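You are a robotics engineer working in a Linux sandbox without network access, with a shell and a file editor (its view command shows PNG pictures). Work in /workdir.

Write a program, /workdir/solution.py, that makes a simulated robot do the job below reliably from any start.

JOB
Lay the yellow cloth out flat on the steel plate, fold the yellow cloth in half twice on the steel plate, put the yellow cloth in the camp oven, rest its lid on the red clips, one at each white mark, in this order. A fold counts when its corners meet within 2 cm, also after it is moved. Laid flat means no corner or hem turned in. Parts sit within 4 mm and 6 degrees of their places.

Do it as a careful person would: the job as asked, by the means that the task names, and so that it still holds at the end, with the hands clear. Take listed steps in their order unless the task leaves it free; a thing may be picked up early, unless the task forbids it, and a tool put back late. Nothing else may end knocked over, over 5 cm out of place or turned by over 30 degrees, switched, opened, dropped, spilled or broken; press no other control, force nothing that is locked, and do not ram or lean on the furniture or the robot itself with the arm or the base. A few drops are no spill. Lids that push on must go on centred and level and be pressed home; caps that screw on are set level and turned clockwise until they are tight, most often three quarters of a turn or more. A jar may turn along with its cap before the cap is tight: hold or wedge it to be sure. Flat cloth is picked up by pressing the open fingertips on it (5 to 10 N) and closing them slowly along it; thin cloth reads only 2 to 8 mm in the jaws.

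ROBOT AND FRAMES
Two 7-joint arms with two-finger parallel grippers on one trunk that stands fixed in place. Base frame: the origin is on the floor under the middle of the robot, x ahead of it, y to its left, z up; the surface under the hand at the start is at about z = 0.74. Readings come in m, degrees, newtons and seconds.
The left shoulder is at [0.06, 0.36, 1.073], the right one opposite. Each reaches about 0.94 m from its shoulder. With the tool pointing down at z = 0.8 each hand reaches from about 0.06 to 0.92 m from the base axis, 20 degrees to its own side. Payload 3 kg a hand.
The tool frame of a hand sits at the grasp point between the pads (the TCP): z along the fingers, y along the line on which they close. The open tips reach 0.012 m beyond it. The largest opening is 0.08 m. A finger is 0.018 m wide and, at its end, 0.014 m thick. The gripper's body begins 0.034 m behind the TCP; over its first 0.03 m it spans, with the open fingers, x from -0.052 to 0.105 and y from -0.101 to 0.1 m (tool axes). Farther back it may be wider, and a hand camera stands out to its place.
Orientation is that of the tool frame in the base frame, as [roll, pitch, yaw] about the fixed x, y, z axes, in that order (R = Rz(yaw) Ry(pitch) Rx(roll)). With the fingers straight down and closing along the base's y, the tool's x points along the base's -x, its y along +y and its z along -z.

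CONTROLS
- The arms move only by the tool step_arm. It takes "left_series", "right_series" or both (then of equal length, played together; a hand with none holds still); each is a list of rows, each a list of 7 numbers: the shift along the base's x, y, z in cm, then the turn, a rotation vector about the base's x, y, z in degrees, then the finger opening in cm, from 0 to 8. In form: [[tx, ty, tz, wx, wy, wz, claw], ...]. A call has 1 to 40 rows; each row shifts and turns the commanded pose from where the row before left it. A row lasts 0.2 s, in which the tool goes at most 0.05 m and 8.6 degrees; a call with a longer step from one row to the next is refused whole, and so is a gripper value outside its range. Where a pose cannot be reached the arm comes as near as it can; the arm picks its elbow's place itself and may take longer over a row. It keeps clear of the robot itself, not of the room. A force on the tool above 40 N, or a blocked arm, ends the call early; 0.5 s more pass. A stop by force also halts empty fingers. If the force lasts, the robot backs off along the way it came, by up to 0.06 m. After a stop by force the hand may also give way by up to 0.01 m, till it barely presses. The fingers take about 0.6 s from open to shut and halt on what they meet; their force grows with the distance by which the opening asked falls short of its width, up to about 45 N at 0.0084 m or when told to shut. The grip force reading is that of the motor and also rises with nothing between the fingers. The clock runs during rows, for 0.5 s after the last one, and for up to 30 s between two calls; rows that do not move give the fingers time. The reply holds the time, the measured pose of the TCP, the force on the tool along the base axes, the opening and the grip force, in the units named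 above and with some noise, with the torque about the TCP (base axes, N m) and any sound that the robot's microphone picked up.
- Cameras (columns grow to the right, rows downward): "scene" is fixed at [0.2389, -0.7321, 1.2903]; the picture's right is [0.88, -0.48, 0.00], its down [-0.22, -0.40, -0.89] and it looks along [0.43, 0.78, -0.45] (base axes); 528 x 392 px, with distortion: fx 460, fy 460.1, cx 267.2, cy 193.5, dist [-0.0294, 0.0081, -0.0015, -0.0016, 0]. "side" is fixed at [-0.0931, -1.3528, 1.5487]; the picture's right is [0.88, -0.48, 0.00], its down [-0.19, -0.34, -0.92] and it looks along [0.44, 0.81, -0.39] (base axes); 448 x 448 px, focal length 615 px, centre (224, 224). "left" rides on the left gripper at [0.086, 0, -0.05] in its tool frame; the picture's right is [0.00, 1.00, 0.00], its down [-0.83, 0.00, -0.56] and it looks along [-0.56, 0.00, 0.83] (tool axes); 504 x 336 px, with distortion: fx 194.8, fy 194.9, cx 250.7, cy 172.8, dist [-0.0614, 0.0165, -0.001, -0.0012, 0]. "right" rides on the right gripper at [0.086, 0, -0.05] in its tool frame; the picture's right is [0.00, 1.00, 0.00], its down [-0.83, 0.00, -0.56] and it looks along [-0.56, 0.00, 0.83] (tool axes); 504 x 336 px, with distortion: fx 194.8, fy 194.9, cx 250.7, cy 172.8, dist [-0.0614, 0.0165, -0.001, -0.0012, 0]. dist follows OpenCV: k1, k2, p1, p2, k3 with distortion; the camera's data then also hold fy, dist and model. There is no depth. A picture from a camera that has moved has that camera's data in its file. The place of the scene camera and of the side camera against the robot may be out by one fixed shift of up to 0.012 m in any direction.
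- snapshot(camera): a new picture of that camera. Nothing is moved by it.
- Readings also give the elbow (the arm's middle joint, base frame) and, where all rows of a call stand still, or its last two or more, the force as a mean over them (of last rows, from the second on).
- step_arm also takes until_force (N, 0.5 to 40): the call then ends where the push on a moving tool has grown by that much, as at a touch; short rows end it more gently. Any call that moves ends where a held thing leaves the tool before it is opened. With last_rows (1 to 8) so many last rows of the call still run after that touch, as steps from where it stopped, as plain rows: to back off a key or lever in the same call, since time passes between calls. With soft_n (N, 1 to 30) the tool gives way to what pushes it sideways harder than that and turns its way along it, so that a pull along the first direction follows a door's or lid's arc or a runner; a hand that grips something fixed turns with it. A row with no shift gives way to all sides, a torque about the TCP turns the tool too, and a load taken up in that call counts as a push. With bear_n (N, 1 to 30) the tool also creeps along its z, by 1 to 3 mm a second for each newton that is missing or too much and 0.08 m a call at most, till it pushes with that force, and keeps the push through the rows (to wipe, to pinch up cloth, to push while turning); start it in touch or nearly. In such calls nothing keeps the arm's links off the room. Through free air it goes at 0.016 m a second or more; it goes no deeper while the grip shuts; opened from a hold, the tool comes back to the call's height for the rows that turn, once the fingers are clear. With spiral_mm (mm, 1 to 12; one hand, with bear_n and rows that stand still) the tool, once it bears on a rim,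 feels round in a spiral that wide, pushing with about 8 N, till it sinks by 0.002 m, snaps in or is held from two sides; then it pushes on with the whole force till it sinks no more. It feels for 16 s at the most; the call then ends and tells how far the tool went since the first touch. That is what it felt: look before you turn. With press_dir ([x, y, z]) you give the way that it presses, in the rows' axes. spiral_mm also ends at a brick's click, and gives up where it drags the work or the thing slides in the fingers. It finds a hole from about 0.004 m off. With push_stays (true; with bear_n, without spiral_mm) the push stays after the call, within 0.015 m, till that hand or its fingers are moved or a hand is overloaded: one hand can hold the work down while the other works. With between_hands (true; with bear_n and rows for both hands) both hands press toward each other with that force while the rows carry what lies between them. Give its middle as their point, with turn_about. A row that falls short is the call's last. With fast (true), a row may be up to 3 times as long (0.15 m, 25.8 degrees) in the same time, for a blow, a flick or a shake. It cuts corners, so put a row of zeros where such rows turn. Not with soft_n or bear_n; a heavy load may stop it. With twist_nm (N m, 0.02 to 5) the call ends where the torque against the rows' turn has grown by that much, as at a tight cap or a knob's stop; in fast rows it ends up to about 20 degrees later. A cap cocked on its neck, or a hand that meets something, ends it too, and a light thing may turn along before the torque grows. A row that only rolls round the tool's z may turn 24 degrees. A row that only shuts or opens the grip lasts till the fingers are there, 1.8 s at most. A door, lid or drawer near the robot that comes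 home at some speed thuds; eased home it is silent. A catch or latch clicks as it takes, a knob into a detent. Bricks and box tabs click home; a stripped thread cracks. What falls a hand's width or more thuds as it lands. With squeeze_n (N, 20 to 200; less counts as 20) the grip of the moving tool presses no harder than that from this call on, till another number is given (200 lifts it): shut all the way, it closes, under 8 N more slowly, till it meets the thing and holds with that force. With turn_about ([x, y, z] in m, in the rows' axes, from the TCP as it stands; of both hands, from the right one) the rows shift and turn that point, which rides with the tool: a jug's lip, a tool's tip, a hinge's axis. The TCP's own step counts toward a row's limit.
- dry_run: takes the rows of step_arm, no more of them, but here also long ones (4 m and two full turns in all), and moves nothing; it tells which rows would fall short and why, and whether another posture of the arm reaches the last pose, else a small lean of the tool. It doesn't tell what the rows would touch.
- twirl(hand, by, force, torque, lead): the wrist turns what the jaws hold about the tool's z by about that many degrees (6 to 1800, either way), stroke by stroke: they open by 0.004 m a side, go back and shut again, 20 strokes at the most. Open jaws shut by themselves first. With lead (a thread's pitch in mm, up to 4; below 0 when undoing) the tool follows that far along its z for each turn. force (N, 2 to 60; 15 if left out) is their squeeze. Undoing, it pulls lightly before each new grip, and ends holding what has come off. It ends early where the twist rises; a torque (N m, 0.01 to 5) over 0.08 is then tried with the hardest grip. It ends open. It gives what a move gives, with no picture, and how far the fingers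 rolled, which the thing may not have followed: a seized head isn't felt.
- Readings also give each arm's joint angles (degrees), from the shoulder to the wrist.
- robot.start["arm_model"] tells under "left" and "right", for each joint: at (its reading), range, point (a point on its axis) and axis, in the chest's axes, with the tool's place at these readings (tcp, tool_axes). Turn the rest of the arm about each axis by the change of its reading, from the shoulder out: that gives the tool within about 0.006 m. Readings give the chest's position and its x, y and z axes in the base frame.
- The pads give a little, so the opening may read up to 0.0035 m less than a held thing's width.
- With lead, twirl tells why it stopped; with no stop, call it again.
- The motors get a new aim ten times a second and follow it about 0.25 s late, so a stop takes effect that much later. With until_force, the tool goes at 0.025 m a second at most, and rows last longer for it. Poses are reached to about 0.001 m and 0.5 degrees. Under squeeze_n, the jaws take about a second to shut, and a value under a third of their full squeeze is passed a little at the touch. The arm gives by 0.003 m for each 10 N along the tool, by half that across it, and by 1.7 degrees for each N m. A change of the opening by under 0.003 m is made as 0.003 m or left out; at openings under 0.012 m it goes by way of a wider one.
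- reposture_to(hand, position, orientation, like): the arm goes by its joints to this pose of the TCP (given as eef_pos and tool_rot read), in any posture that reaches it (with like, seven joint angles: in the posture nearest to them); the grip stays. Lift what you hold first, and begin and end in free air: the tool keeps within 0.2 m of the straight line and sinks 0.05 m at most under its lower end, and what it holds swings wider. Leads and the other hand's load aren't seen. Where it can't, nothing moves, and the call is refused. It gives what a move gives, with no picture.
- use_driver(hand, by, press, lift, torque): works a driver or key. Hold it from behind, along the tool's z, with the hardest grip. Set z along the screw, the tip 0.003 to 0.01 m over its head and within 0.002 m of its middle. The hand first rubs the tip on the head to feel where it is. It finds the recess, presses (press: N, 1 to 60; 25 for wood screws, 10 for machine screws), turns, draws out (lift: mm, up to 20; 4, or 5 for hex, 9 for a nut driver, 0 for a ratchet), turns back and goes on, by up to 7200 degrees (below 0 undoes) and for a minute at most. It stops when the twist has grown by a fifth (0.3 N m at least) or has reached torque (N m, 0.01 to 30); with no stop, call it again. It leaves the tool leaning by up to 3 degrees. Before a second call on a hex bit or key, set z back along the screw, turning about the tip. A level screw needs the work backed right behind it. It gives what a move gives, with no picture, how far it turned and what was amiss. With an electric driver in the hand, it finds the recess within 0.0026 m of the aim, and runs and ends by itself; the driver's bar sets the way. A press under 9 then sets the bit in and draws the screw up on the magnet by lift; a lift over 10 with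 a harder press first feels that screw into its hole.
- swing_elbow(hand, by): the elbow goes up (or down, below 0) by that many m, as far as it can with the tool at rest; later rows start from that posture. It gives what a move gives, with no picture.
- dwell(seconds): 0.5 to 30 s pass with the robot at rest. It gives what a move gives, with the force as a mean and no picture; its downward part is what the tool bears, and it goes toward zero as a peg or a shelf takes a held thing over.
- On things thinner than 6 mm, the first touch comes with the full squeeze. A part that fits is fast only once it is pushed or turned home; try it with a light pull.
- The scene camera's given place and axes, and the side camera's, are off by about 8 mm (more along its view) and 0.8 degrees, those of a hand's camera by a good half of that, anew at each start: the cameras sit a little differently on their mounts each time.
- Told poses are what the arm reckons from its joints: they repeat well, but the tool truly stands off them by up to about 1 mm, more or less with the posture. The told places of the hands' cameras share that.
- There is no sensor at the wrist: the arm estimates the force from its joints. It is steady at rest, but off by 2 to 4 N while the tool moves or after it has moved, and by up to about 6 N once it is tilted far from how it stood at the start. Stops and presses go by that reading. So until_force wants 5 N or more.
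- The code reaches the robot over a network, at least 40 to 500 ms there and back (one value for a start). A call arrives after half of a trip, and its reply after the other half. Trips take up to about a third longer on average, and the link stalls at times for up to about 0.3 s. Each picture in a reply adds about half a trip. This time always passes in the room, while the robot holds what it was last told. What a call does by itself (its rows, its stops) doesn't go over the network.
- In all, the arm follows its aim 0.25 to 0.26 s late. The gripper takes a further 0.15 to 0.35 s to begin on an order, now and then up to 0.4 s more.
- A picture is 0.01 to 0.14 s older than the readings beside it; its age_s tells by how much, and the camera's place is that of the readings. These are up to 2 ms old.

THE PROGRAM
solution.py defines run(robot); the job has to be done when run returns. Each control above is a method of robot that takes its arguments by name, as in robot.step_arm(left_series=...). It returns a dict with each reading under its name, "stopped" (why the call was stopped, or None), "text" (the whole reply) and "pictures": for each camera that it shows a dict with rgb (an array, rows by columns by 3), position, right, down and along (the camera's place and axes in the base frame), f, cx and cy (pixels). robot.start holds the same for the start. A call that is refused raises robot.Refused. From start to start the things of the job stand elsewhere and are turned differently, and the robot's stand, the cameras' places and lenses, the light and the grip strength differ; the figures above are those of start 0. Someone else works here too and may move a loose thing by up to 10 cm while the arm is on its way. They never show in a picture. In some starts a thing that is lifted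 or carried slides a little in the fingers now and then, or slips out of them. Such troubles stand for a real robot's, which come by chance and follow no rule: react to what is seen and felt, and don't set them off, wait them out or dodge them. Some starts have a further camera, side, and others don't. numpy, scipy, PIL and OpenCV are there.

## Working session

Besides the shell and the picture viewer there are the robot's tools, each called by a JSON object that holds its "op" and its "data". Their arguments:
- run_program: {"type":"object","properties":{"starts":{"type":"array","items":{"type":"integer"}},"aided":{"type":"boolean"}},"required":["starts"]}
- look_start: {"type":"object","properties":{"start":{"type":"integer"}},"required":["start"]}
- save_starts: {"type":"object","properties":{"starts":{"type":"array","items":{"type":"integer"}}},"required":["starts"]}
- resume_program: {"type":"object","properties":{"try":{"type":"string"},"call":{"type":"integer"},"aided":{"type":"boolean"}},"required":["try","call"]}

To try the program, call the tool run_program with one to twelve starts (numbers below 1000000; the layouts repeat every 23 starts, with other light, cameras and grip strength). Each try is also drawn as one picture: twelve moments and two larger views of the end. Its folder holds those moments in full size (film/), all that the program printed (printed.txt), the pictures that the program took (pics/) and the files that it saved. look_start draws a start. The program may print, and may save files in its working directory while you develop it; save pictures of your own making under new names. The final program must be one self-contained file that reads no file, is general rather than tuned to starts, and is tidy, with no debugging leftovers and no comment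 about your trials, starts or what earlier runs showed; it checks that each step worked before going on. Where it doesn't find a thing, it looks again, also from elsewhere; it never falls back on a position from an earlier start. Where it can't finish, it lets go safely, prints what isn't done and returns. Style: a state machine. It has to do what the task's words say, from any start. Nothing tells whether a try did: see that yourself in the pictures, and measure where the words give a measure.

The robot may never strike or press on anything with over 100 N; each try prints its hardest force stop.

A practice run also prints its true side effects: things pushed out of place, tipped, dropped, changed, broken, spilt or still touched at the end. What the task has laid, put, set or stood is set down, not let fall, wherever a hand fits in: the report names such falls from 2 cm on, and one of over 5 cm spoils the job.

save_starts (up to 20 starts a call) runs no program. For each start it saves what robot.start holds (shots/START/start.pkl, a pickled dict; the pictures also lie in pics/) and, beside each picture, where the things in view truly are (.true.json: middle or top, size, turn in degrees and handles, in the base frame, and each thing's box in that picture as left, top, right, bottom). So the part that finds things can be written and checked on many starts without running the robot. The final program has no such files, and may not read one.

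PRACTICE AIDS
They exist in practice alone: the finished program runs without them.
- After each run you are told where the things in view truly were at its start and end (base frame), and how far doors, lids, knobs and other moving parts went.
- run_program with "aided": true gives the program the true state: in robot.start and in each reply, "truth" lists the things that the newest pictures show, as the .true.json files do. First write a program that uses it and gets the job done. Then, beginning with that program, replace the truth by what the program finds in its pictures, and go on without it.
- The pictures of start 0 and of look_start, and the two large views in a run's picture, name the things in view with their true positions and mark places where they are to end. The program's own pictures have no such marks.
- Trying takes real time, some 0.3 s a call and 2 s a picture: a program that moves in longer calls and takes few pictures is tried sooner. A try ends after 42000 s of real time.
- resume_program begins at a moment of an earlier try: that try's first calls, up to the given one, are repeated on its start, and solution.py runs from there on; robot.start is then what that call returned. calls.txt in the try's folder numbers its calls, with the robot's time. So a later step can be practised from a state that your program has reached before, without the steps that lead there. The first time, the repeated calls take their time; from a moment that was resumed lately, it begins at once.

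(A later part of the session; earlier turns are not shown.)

```bash
cd /workdir; grep -E "^==|yellow" /tmp/a.txt | tail -24 | cut -c1-200; grep -E "camp oven'" /tmp/a.txt | cut -c20-120|tail -12; cat > /tmp/b.py <<'E'
import pickle,numpy as np,cv2
for cam in ('scene','left','right'):
    ims=[]
    for n in range(12):
        s=pickle.load(open(f'shots/{n}/start.pkl','rb'))
        im=s['pictures'][cam]['rgb'][:,:,::-1]
        ims.append(cv2.resize(im,(500,360)))
    cv2.imwrite(f'/tmp/m_{cam}.png',np.vstack([np.hstack(ims[i*4:i*4+4]) for i in range(3)]))
s=pickle.load(open('shots/0/start.pkl','rb'))
im=s['pictures']['scene']['rgb'][:,:,::-1]
cv2.imwrite('/tmp/c.png',cv2.resize(im[50:392,150:528],None,fx=4,fy=4,interpolation=cv2.INTER_CUBIC))
E
python3 /tmp/b.py
```

```text
== 16 ['scene', 'side'] L [0.5614, 0.392, 1.0875] R [0.6306, -0.2048, 1.0226] [0.0001, 0.0001, 1.0731] [ 0.2154 -0.8328  1.1346]
   {'name': 'yellow cloth', 'centre': [0.676, 0.537, 0.759], 'top_z': 0.793, 'own_corners': [[0.672, 0.545, 0.741], [0.682, 0.451, 0.746], [0.697, 0.455, 0.763], [0.602, 0.611, 0.741]], 'lies_open': 0
== 17 ['scene', 'side'] L [0.4633, 0.32, 1.1079] R [0.5673, -0.1452, 1.0609] [-0.0001, -0.0001, 1.0728] [ 0.5704 -0.8084  1.4805]
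   {'name': 'yellow cloth', 'centre': [0.676, 0.537, 0.759], 'top_z': 0.793, 'own_corners': [[0.672, 0.545, 0.741], [0.682, 0.451, 0.746], [0.697, 0.455, 0.763], [0.602, 0.611, 0.741]], 'lies_open': 0
== 18 ['scene', 'side'] L [0.4896, 0.2813, 1.085] R [0.5871, -0.1788, 1.0373] [-0.0, -0.0001, 1.073] [ 0.4195 -0.8711  1.2028]
   {'name': 'yellow cloth', 'centre': [0.676, 0.537, 0.759], 'top_z': 0.793, 'own_corners': [[0.672, 0.545, 0.741], [0.682, 0.451, 0.746], [0.697, 0.455, 0.763], [0.602, 0.611, 0.741]], 'lies_open': 0
== 19 ['scene', 'side'] L [0.5322, 0.3397, 1.0578] R [0.4777, -0.0808, 1.0409] [0.0002, 0.0, 1.0728] [ 0.4312 -0.7192  1.5009]
   {'name': 'yellow cloth', 'centre': [0.676, 0.537, 0.759], 'top_z': 0.793, 'own_corners': [[0.672, 0.545, 0.741], [0.682, 0.451, 0.746], [0.697, 0.455, 0.763], [0.602, 0.611, 0.741]], 'lies_open': 0
== 20 ['scene', 'side'] L [0.4898, 0.2438, 1.0282] R [0.5785, -0.1555, 1.0213] [-0.0002, -0.0001, 1.0729] [ 0.9564 -0.7265  1.4738]
   {'name': 'yellow cloth', 'centre': [0.676, 0.537, 0.759], 'top_z': 0.793, 'own_corners': [[0.671, 0.546, 0.741], [0.682, 0.451, 0.746], [0.697, 0.456, 0.763], [0.602, 0.611, 0.741]], 'lies_open': 0
== 21 ['scene', 'side'] L [0.4981, 0.29, 1.0986] R [0.502, -0.1399, 1.0734] [0.0, -0.0001, 1.0729] [ 0.0969 -0.7371  1.0938]
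   {'name': 'yellow cloth', 'centre': [0.676, 0.537, 0.759], 'top_z': 0.793, 'own_corners': [[0.671, 0.546, 0.741], [0.682, 0.451, 0.746], [0.697, 0.456, 0.763], [0.602, 0.611, 0.741]], 'lies_open': 0
== 22 ['scene', 'side'] L [0.5407, 0.2451, 1.0942] R [0.5743, -0.1783, 1.0577] [-0.0001, 0.0, 1.0729] [ 0.3688 -0.7836  1.4475]
   {'name': 'yellow cloth', 'centre': [0.676, 0.537, 0.759], 'top_z': 0.793, 'own_corners': [[0.672, 0.545, 0.741], [0.682, 0.451, 0.746], [0.697, 0.455, 0.763], [0.602, 0.611, 0.741]], 'lies_open': 0
== 23 ['scene', 'side'] L [0.529, 0.3468, 1.019] R [0.5609, -0.1373, 1.0467] [-0.0, -0.0, 1.0728] [ 0.1578 -0.609   1.4279]
   {'name': 'yellow cloth', 'centre': [0.676, 0.537, 0.759], 'top_z': 0.793, 'own_corners': [[0.672, 0.545, 0.741], [0.682, 0.451, 0.746], [0.697, 0.455, 0.763], [0.602, 0.611, 0.741]], 'lies_open': 0
== 24 ['scene', 'side'] L [0.5654, 0.3706, 1.1161] R [0.5133, -0.1417, 1.0911] [0.0, 0.0, 1.0731] [ 0.1634 -0.7862  1.1578]
   {'name': 'yellow cloth', 'centre': [0.676, 0.537, 0.759], 'top_z': 0.793, 'own_corners': [[0.672, 0.545, 0.741], [0.682, 0.451, 0.746], [0.697, 0.455, 0.763], [0.602, 0.611, 0.741]], 'lies_open': 0
== 25 ['scene', 'side'] L [0.4712, 0.2945, 1.0636] R [0.6209, -0.1891, 1.0913] [0.0001, 0.0, 1.0728] [ 0.3953 -0.723   1.5383]
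   {'name': 'yellow cloth', 'centre': [0.676, 0.537, 0.759], 'top_z': 0.793, 'own_corners': [[0.672, 0.545, 0.741], [0.682, 0.451, 0.746], [0.697, 0.455, 0.763], [0.602, 0.611, 0.741]], 'lies_open': 0
== 46 ['scene', 'side'] L [0.5143, 0.2942, 1.0937] R [0.6011, -0.1518, 1.0228] [-0.0001, -0.0001, 1.073] [ 0.2966 -0.6945  1.4251]
   {'name': 'yellow cloth', 'centre': [0.676, 0.537, 0.759], 'top_z': 0.793, 'own_corners': [[0.672, 0.545, 0.741], [0.682, 0.451, 0.746], [0.697, 0.455, 0.763], [0.602, 0.611, 0.741]], 'lies_open': 0
== 47 ['scene', 'side'] L [0.4621, 0.2852, 1.0154] R [0.6351, -0.2353, 1.0791] [-0.0002, 0.0001, 1.0731] [ 0.2385 -1.1966  1.2403]
   {'name': 'yellow cloth', 'centre': [0.676, 0.537, 0.759], 'top_z': 0.793, 'own_corners': [[0.672, 0.545, 0.741], [0.682, 0.451, 0.746], [0.697, 0.455, 0.763], [0.602, 0.611, 0.741]], 'lies_open': 0
ven', 'centre': [0.821, -0.274, 0.786], 'size': [0.26, 0.292, 0.092], 'yaw': -89.0, 'foot_top_z': [0.
ven', 'centre': [0.828, -0.233, 0.786], 'size': [0.26, 0.292, 0.092], 'yaw': -83.0, 'foot_top_z': [0.
ven', 'centre': [0.819, -0.227, 0.786], 'size': [0.26, 0.292, 0.092], 'yaw': -99.0, 'foot_top_z': [0.
ven', 'centre': [0.843, -0.197, 0.786], 'size': [0.26, 0.292, 0.092], 'yaw': -85.0, 'foot_top_z': [0.
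ven', 'centre': [0.816, -0.201, 0.786], 'size': [0.26, 0.292, 0.092], 'yaw': -81.0, 'foot_top_z': [0.
ven', 'centre': [0.805, -0.227, 0.786], 'size': [0.26, 0.292, 0.092], 'yaw': -91.0, 'foot_top_z': [0.
ven', 'centre': [0.825, -0.282, 0.786], 'size': [0.26, 0.292, 0.092], 'yaw': -104.0, 'foot_top_z': [0
ven', 'centre': [0.825, -0.208, 0.786], 'size': [0.26, 0.292, 0.092], 'yaw': -99.0, 'foot_top_z': [0.
ven', 'centre': [0.84, -0.272, 0.786], 'size': [0.26, 0.292, 0.092], 'yaw': -82.0, 'foot_top_z': [0.7
ven', 'centre': [0.83, -0.288, 0.786], 'size': [0.26, 0.292, 0.092], 'yaw': -94.0, 'foot_top_z': [0.7
ven', 'centre': [0.825, -0.208, 0.786], 'size': [0.26, 0.292, 0.092], 'yaw': -99.0, 'foot_top_z': [0.
ven', 'centre': [0.84, -0.272, 0.786], 'size': [0.26, 0.292, 0.092], 'yaw': -82.0, 'foot_top_z': [0.7
```

View /tmp/m_scene.png

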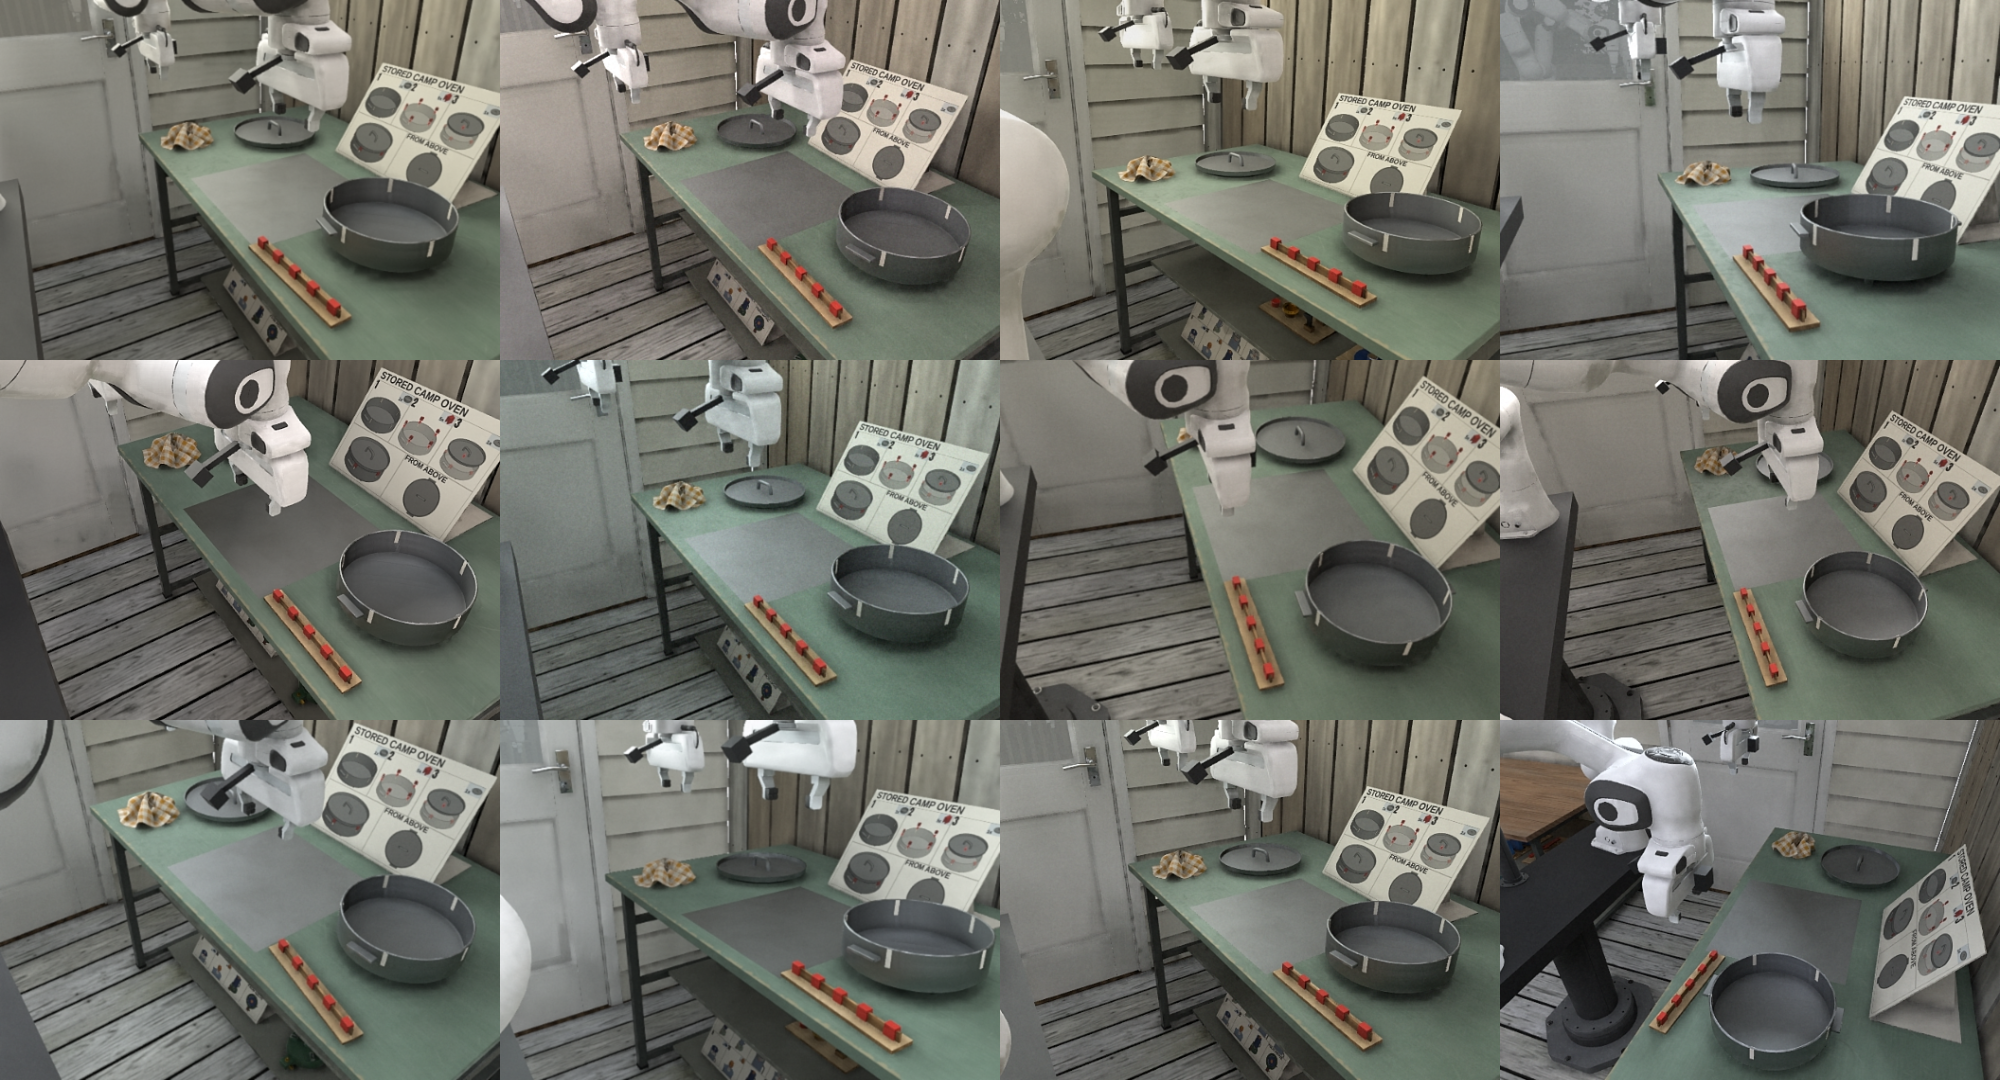

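View /tmp/c.png

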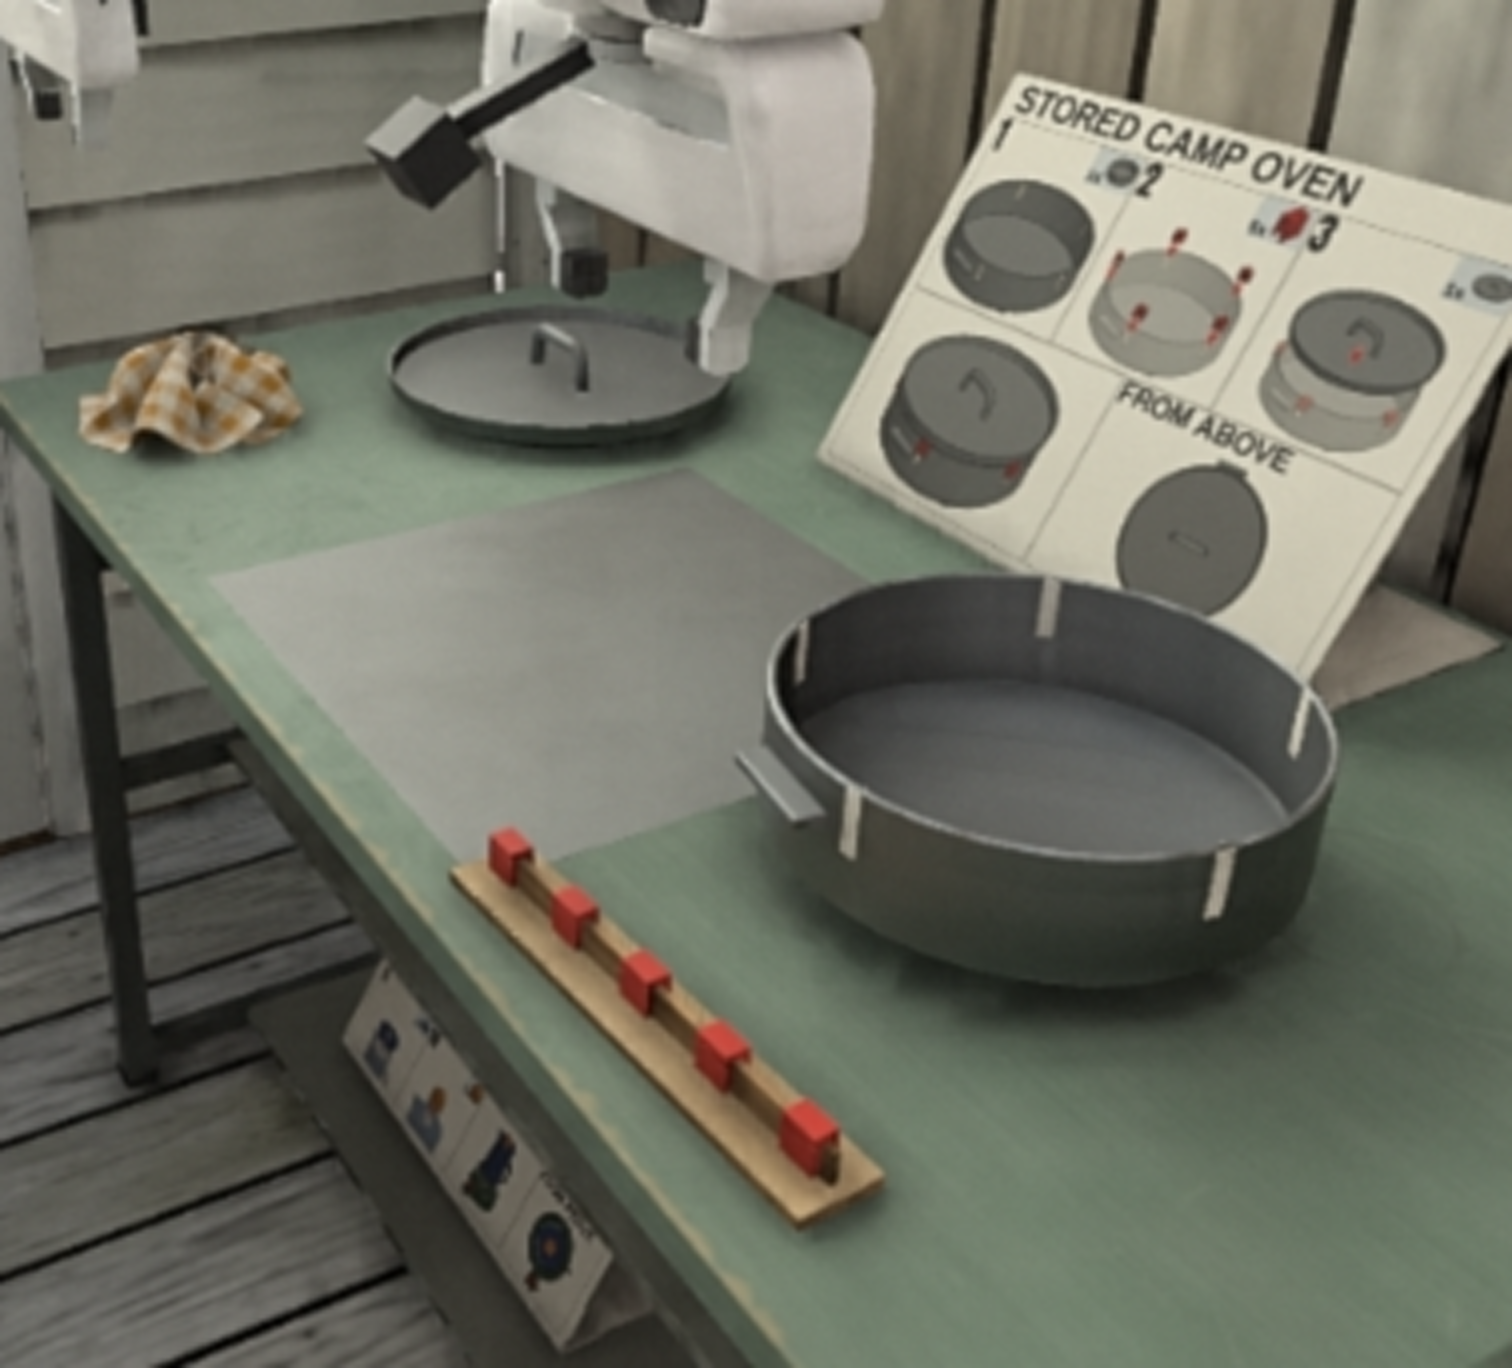

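```bash
mkdir -p /workdir/dev; cd /workdir/dev; cat > base0.py <<'E'
import numpy as np, cv2, pickle, time
from scipy.spatial.transform import Rotation as Rot

def down(yaw=0.0, lean=0.0, side=0.0):
    """Tool pointing down, turned by yaw about the vertical; lean tips fingers away from the camera side."""
    R0 = np.array([[-1, 0, 0], [0, 1, 0], [0, 0, -1.0]])
    return Rot.from_euler('z', yaw, degrees=True).as_matrix() @ Rot.from_euler('y', -lean, degrees=True).as_matrix() @ Rot.from_euler('x', side, degrees=True).as_matrix() @ R0

class Bot:
    def __init__(s, robot):
        s.r = robot
        s.last = robot.start
        s.log = []
        s.grip = {h: min(8.0, robot.start[h + '_grip_width'] * 100) for h in ('left', 'right')}
    def pos(s, h): return np.array(s.last[h + '_eef_pos'])
    def rot(s, h): return Rot.from_euler('xyz', s.last[h + '_tool_rot'], degrees=True).as_matrix()
    def rows(s, h, p, R=None, g=None, n=None, step=0.04, ang=7.0):
        p0, R0 = s.pos(h), s.rot(h)
        d = np.array(p) - p0
        w = np.zeros(3) if R is None else Rot.from_matrix(R @ R0.T).as_rotvec(degrees=True)
        if n is None: n = max(1, int(np.ceil(max(np.linalg.norm(d) / step, np.linalg.norm(w) / ang))))
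        if g is not None: s.grip[h] = g
        return [list(d * 100 / n) + list(w / n) + [s.grip[h]] for _ in range(n)]
    def go(s, h, p, R=None, g=None, step=0.04, **k):
        s.last = s.r.step_arm(**{h + '_series': s.rows(h, p, R, g, step=step)}, **k)
        return s.last
    def snap(s, cam, name):
        o = s.r.snapshot(camera=cam)
        pickle.dump(o, open(name + '.pkl', 'wb'))
        cv2.imwrite(name + '.png', o['pictures'][cam]['rgb'][:, :, ::-1])
        return o
E
cat > exp1.py <<'E'
def run(robot):
    b = Bot(robot)
    T = {t['name']: t for t in robot.start['truth']}
    t0=time.time()
    o=b.go('right', [0.60, -0.22, 0.88], down(0))
    print(o['text']); print(o.keys(), o['pictures'].keys(), time.time()-t0)
    b.snap('right', 'clips_a')
    b.go('right', [0.62, -0.22, 0.81], down(0)); b.snap('right', 'clips_b')
    b.go('right', [0.597, -0.22, 0.83], down(90)); print(b.last['text'])
    b.go('right', [0.597, -0.33, 0.795], down(90)); b.snap('right', 'clips_c')
    b.go('right', [0.62, -0.22, 0.95], down(0))
    b.go('right', [0.80, -0.21, 0.97], down(0)); b.snap('right', 'oven_a'); print(b.last['text'])
    b.go('right', [0.825, -0.21, 0.90], down(0)); b.snap('right', 'oven_b')
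    b.go('right', [0.70, -0.21, 0.87], down(0)); b.snap('right', 'oven_c')
    b.go('right', [0.75, -0.05, 1.0], down(0))
    b.go('right', [0.90, -0.08, 1.02], down(0,15)); b.snap('right', 'card_a'); print(b.last['text'])
    b.go('right', [0.6, -0.3, 1.05], down(0))
    b.go('left', [0.70, 0.537, 0.88], down(0)); b.snap('left', 'cloth_a')
    b.go('left', [0.66, 0.537, 0.90], down(0,-25)); b.snap('left', 'cloth_b')
    b.go('left', [0.90, 0.444, 0.90], down(0)); b.snap('left', 'lid_a'); print(b.last['text'])
    b.go('left', [0.94, 0.444, 0.84], down(0)); b.snap('left', 'lid_b'); print(b.last['text'])
    b.go('left', [0.75, 0.1, 1.0], down(0,-25)); b.snap('left', 'plate_a'); print(b.last['text'])
    b.snap('scene','scene_a')
    print(time.time()-t0)
E
cat base0.py exp1.py > ../solution.py
```

```text
(no output)
```

{"op": "run_program", "data": {"starts": [0], "aided": true}}

```text
start 0: the program ran to its end; ended at 31 s after 29 calls; force stops 0; side effects: none; picture: runs/003_start0/film.png
truly, at the start (base frame, m): yellow cloth middle [0.676, 0.537, 0.759], its own corners [[0.672, 0.545, 0.741], [0.682, 0.451, 0.746], [0.697, 0.455, 0.763], [0.602, 0.611, 0.741]], 29% lying open; steel plate top [0.765, 0.085, 0.74], turned -90.0 degrees; oven top [0.825, -0.208, 0.766], turned -99.0 degrees; camp oven middle [0.825, -0.208, 0.786], turned -99.0 degrees; rim clip middle [0.591, -0.112, 0.76], turned -87.0 degrees; rim clip middle [0.594, -0.166, 0.76], turned -87.0 degrees; rim clip middle [0.597, -0.22, 0.76], turned -87.0 degrees; rim clip middle [0.6, -0.274, 0.76], turned -87.0 degrees; rim clip middle [0.603, -0.328, 0.76], turned -87.0 degrees; camp oven lid middle [0.945, 0.444, 0.766], turned -88.0 degrees; clip board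 middle [0.597, -0.22, 0.752], turned -87.0 degrees
truly, at the end (base frame, m): yellow cloth middle [0.676, 0.537, 0.759], its own corners [[0.672, 0.545, 0.741], [0.682, 0.451, 0.746], [0.697, 0.455, 0.763], [0.602, 0.611, 0.741]], 29% lying open; steel plate top [0.765, 0.085, 0.74], turned -90.0 degrees; oven top [0.825, -0.208, 0.766], turned -99.0 degrees; camp oven middle [0.825, -0.208, 0.786], turned -99.0 degrees; rim clip middle [0.591, -0.112, 0.76], turned -87.0 degrees; rim clip middle [0.594, -0.166, 0.76], turned -87.0 degrees; rim clip middle [0.597, -0.22, 0.76], turned -87.0 degrees; rim clip middle [0.6, -0.274, 0.76], turned -87.0 degrees; rim clip middle [0.603, -0.328, 0.76], turned -87.0 degrees; camp oven lid middle [0.945, 0.444, 0.766], turned -88.0 degrees; clip board middle [0.597, -0.22, 0.752], turned -87.0 degrees; camp oven leaflet middle [1.131, 0.02, 0.873], turned -90.0 degrees
p_width: 0.0802
left_grasp_force: 0.0
left_joint angles: [-7.0, 72.6, -2.9, 25.6, 1.7, 88.4, -8.1]
left_elbow: [0.3831, 0.4041, 1.0891]
left hand out of reach, approached as far as the arm can: row 6 (row 6: the arm is stretched; short by 0.035 m and 3.0 degrees)
right_eef_pos: [0.6002, -0.3005, 1.0501]
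right_tool_rot: [179.9, 0.1, 179.9]
right_force: [1.0, 0.3, -1.1]
right_moment: [-0.05, 0.09, -0.14]
right_grip_width: 0.0802
right_grasp_force: 0.2
right_joint angles: [5.1, 0.4, 1.2, 121.2, 0.1, 58.2, 6.3]
right_elbow: [0.1441, -0.3511, 1.3881]
left joints allow a turn about the tool's z of: [200.0, -130.0]
chest position: [-0.0002, -0.0001, 1.0731]
chest axes: [[1.0, -0.0001, 0.0], [0.0001, 1.0, 0.0], [0.0, 0.0, 1.0]]
t: 28.1
left_eef_pos: [0.8338, 0.4691, 0.8989]
left_tool_rot: [179.9, -6.8, -179.9]
left_force: [-0.3, 1.1, -0.5]
left_moment: [-0.17, -0.02, 0.04]
left_grip_width: 0.0802
left_grasp_force: 0.2
left_joint angles: [-7.0, 72.6, -2.9, 25.8, 1.7, 88.3, -8.1]
left_elbow: [0.3831, 0.4041, 1.0891]
left hand out of reach, approached as far as the arm can: row 1 (row 1: the arm is stretched; short by 0.03 m and 2.0 degrees)
right_eef_pos: [0.6003, -0.3003, 1.0501]
right_tool_rot: [179.9, 0.1, 179.9]
right_force: [0.9, 0.3, -1.2]
right_moment: [-0.05, 0.1, -0.13]
right_grip_width: 0.0802
right_grasp_force: 0.0
right_joint angles: [5.1, 0.4, 1.2, 121.2, 0.1, 58.2, 6.3]
right_elbow: [0.1441, -0.3511, 1.3881]
left joints allow a turn about the tool's z of: [200.0, -130.0]
chest position: [-0.0002, -0.0, 1.0731]
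chest axes: [[1.0, 0.0, 0.0], [0.0, 1.0, 0.0], [0.0, 0.0, 1.0]]
t: 31.1
left_eef_pos: [0.7765, 0.231, 0.9643]
left_tool_rot: [180.0, -18.5, 180.0]
left_force: [-0.9, -0.8, 0.1]
left_moment: [0.01, -0.04, -0.2]
left_grip_width: 0.0802
left_grasp_force: 0.1
left_joint angles: [8.7, 63.7, 1.7, 31.2, 1.6, 103.3, 9.8]
left_elbow: [0.3762, 0.3089, 1.139]
left hand out of reach, approached as far as the arm can: row 7 (row 7: the arm is stretched; short by 0.02 m and 1.0 degrees)
right_eef_pos: [0.6001, -0.3002, 1.0502]
right_tool_rot: [179.9, 0.1, 179.9]
right_force: [0.3, 0.4, -1.3]
right_moment: [-0.1, -0.02, -0.16]
right_grip_width: 0.0802
right_grasp_force: 0.1
right_joint angles: [5.1, 0.4, 1.2, 121.2, 0.1, 58.2, 6.3]
right_elbow: [0.1441, -0.3511, 1.3881]
left joints allow a turn about the tool's z of: [220.0, -110.0]
chest position: [-0.0003, -0.0, 1.0731]
chest axes: [[1.0, 0.0, 0.0001], [0.0, 1.0, 0.0], [-0.0001, 0.0, 1.0]]
28.527026891708374
```

```bash
cd /workdir/runs/003_start0; ls . pics film; cat calls.txt | head -40; head -30 printed.txt; grep -E "short|reach" printed.txt; python3 -c "
import cv2,numpy as np
n=['clips_a','clips_b','clips_c','oven_a','oven_b','oven_c']
ims=[cv2.resize(cv2.imread(x+'.png'),None,fx=2,fy=2,interpolation=cv2.INTER_CUBIC) for x in n]
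cv2.imwrite('/tmp/c.png',np.vstack([np.hstack(ims[i*2:i*2+2]) for i in range(3)]))
n=['card_a','cloth_a','cloth_b','lid_a','lid_b','plate_a']
ims=[cv2.resize(cv2.imread(x+'.png'),None,fx=2,fy=2,interpolation=cv2.INTER_CUBIC) for x in n]
cv2.imwrite('/tmp/d.png',np.vstack([np.hstack(ims[i*2:i*2+2]) for i in range(3)]))
"
```

```text
.:
calls.txt
card_a.pkl
card_a.png
clips_a.pkl
clips_a.png
clips_b.pkl
clips_b.png
clips_c.pkl
clips_c.png
cloth_a.pkl
cloth_a.png
cloth_b.pkl
cloth_b.png
film
film.png
lid_a.pkl
lid_a.png
lid_b.pkl
lid_b.png
oven_a.pkl
oven_a.png
oven_b.pkl
oven_b.png
oven_c.pkl
oven_c.png
pics
plate_a.pkl
plate_a.png
printed.txt
scene_a.pkl
scene_a.png
solution.py

film:
00_0s.png
01_6s.png
02_6s.png
03_13s.png
04_18s.png
05_18s.png
06_24s.png
07_24s.png
08_31s.png
09_31s.png
10_31s.png
11_31s.png

pics:
000_left.json
000_left.png
000_right.json
000_right.png
000_scene.json
000_scene.png
000_side.json
000_side.png
002_right.json
002_right.png
004_right.json
004_right.png
008_right.json
008_right.png
012_right.json
012_right.png
014_right.json
014_right.png
016_right.json
016_right.png
020_right.json
020_right.png
024_left.json
024_left.png
026_left.json
026_left.png
028_left.json
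028_left.png
030_left.json
030_left.png
033_left.json
033_left.png
034_scene.json
034_scene.png
1 1.6 s step_arm
2 1.6 s snapshot
3 2.6 s step_arm
4 2.7 s snapshot
5 5.9 s step_arm
6 7.0 s step_arm
7 7.1 s snapshot
8 10.3 s step_arm
9 12.6 s step_arm
10 12.6 s snapshot
11 13.6 s step_arm
12 13.7 s snapshot
13 15.8 s step_arm
14 15.9 s snapshot
15 17.7 s step_arm
16 19.0 s step_arm
17 19.1 s snapshot
18 21.9 s step_arm
19 23.8 s step_arm
20 23.9 s snapshot
21 25.3 s step_arm
22 25.3 s snapshot
23 27.2 s step_arm
24 27.3 s snapshot
25 28.1 s step_arm
26 28.1 s snapshot
27 31.1 s step_arm
28 31.1 s snapshot
29 31.2 s snapshot
t: 1.6
left_eef_pos: [0.5562, 0.3967, 1.0139]
left_tool_rot: [-180.0, 0.0, 180.0]
left_force: [0.1, 0.6, 0.8]
left_moment: [0.01, -0.05, -0.11]
left_grip_width: 0.0802
left_grasp_force: 0.1
left_joint angles: [-3.3, -4.5, -0.9, 132.9, -0.1, 51.6, -4.2]
left_elbow: [0.1172, 0.3652, 1.394]
right_eef_pos: [0.6003, -0.2202, 0.8808]
right_tool_rot: [179.9, 0.0, 180.0]
right_force: [0.7, 0.6, 0.1]
right_moment: [-0.1, -0.04, -0.1]
right_grip_width: 0.0802
right_grasp_force: 0.1
right_joint angles: [10.7, 18.1, 3.7, 125.6, -1.9, 36.3, 15.8]
right_elbow: [0.232, -0.3219, 1.3479]
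right joints allow a turn about the tool's z of: [110.0, -260.0]
chest position: [-0.0005, -0.0, 1.0731]
chest axes: [[1.0, 0.0, 0.0003], [0.0, 1.0, 0.0], [-0.0003, 0.0, 1.0]]
dict_keys(['stopped', 'text', 't', 'left_eef_pos', 'left_tool_rot', 'left_force', 'left_moment', 'left_grip_width', 'left_grasp_force', 'left_joint angles', 'left_elbow', 'right_eef_pos', 'right_tool_rot', 'right_force', 'right_moment', 'right_grip_width', 'right_grasp_force', 'right_joint angles', 'right_elbow', "right joints allow a turn about the tool's z of", 'chest position', 'chest axes', 'truth', 'pictures']) dict_keys([]) 1.147162914276123
t: 5.9
left_eef_pos: [0.5566, 0.3967, 1.0137]
left_tool_rot: [-180.0, 0.0, 180.0]
left_force: [-0.2, 0.6, 0.1]
left_moment: [0.0, 0.01, -0.05]
left_grip_width: 0.0802
left_grasp_force: 0.1
left_joint angles: [-3.3, -4.5, -1.0, 132.9, -0.1, 51.6, -4.2]
left_elbow: [0.1172, 0.3652, 1.394]
right hand out of reach, approached as far as the arm can: row 3 (row 3: the arm is stretched; short by 0.037 m and 4.0 degrees)
left hand out of reach, approached as far as the arm can: row 6 (row 6: the arm is stretched; short by 0.035 m and 3.0 degrees)
left hand out of reach, approached as far as the arm can: row 1 (row 1: the arm is stretched; short by 0.03 m and 2.0 degrees)
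left hand out of reach, approached as far as the arm can: row 7 (row 7: the arm is stretched; short by 0.02 m and 1.0 degrees)
```

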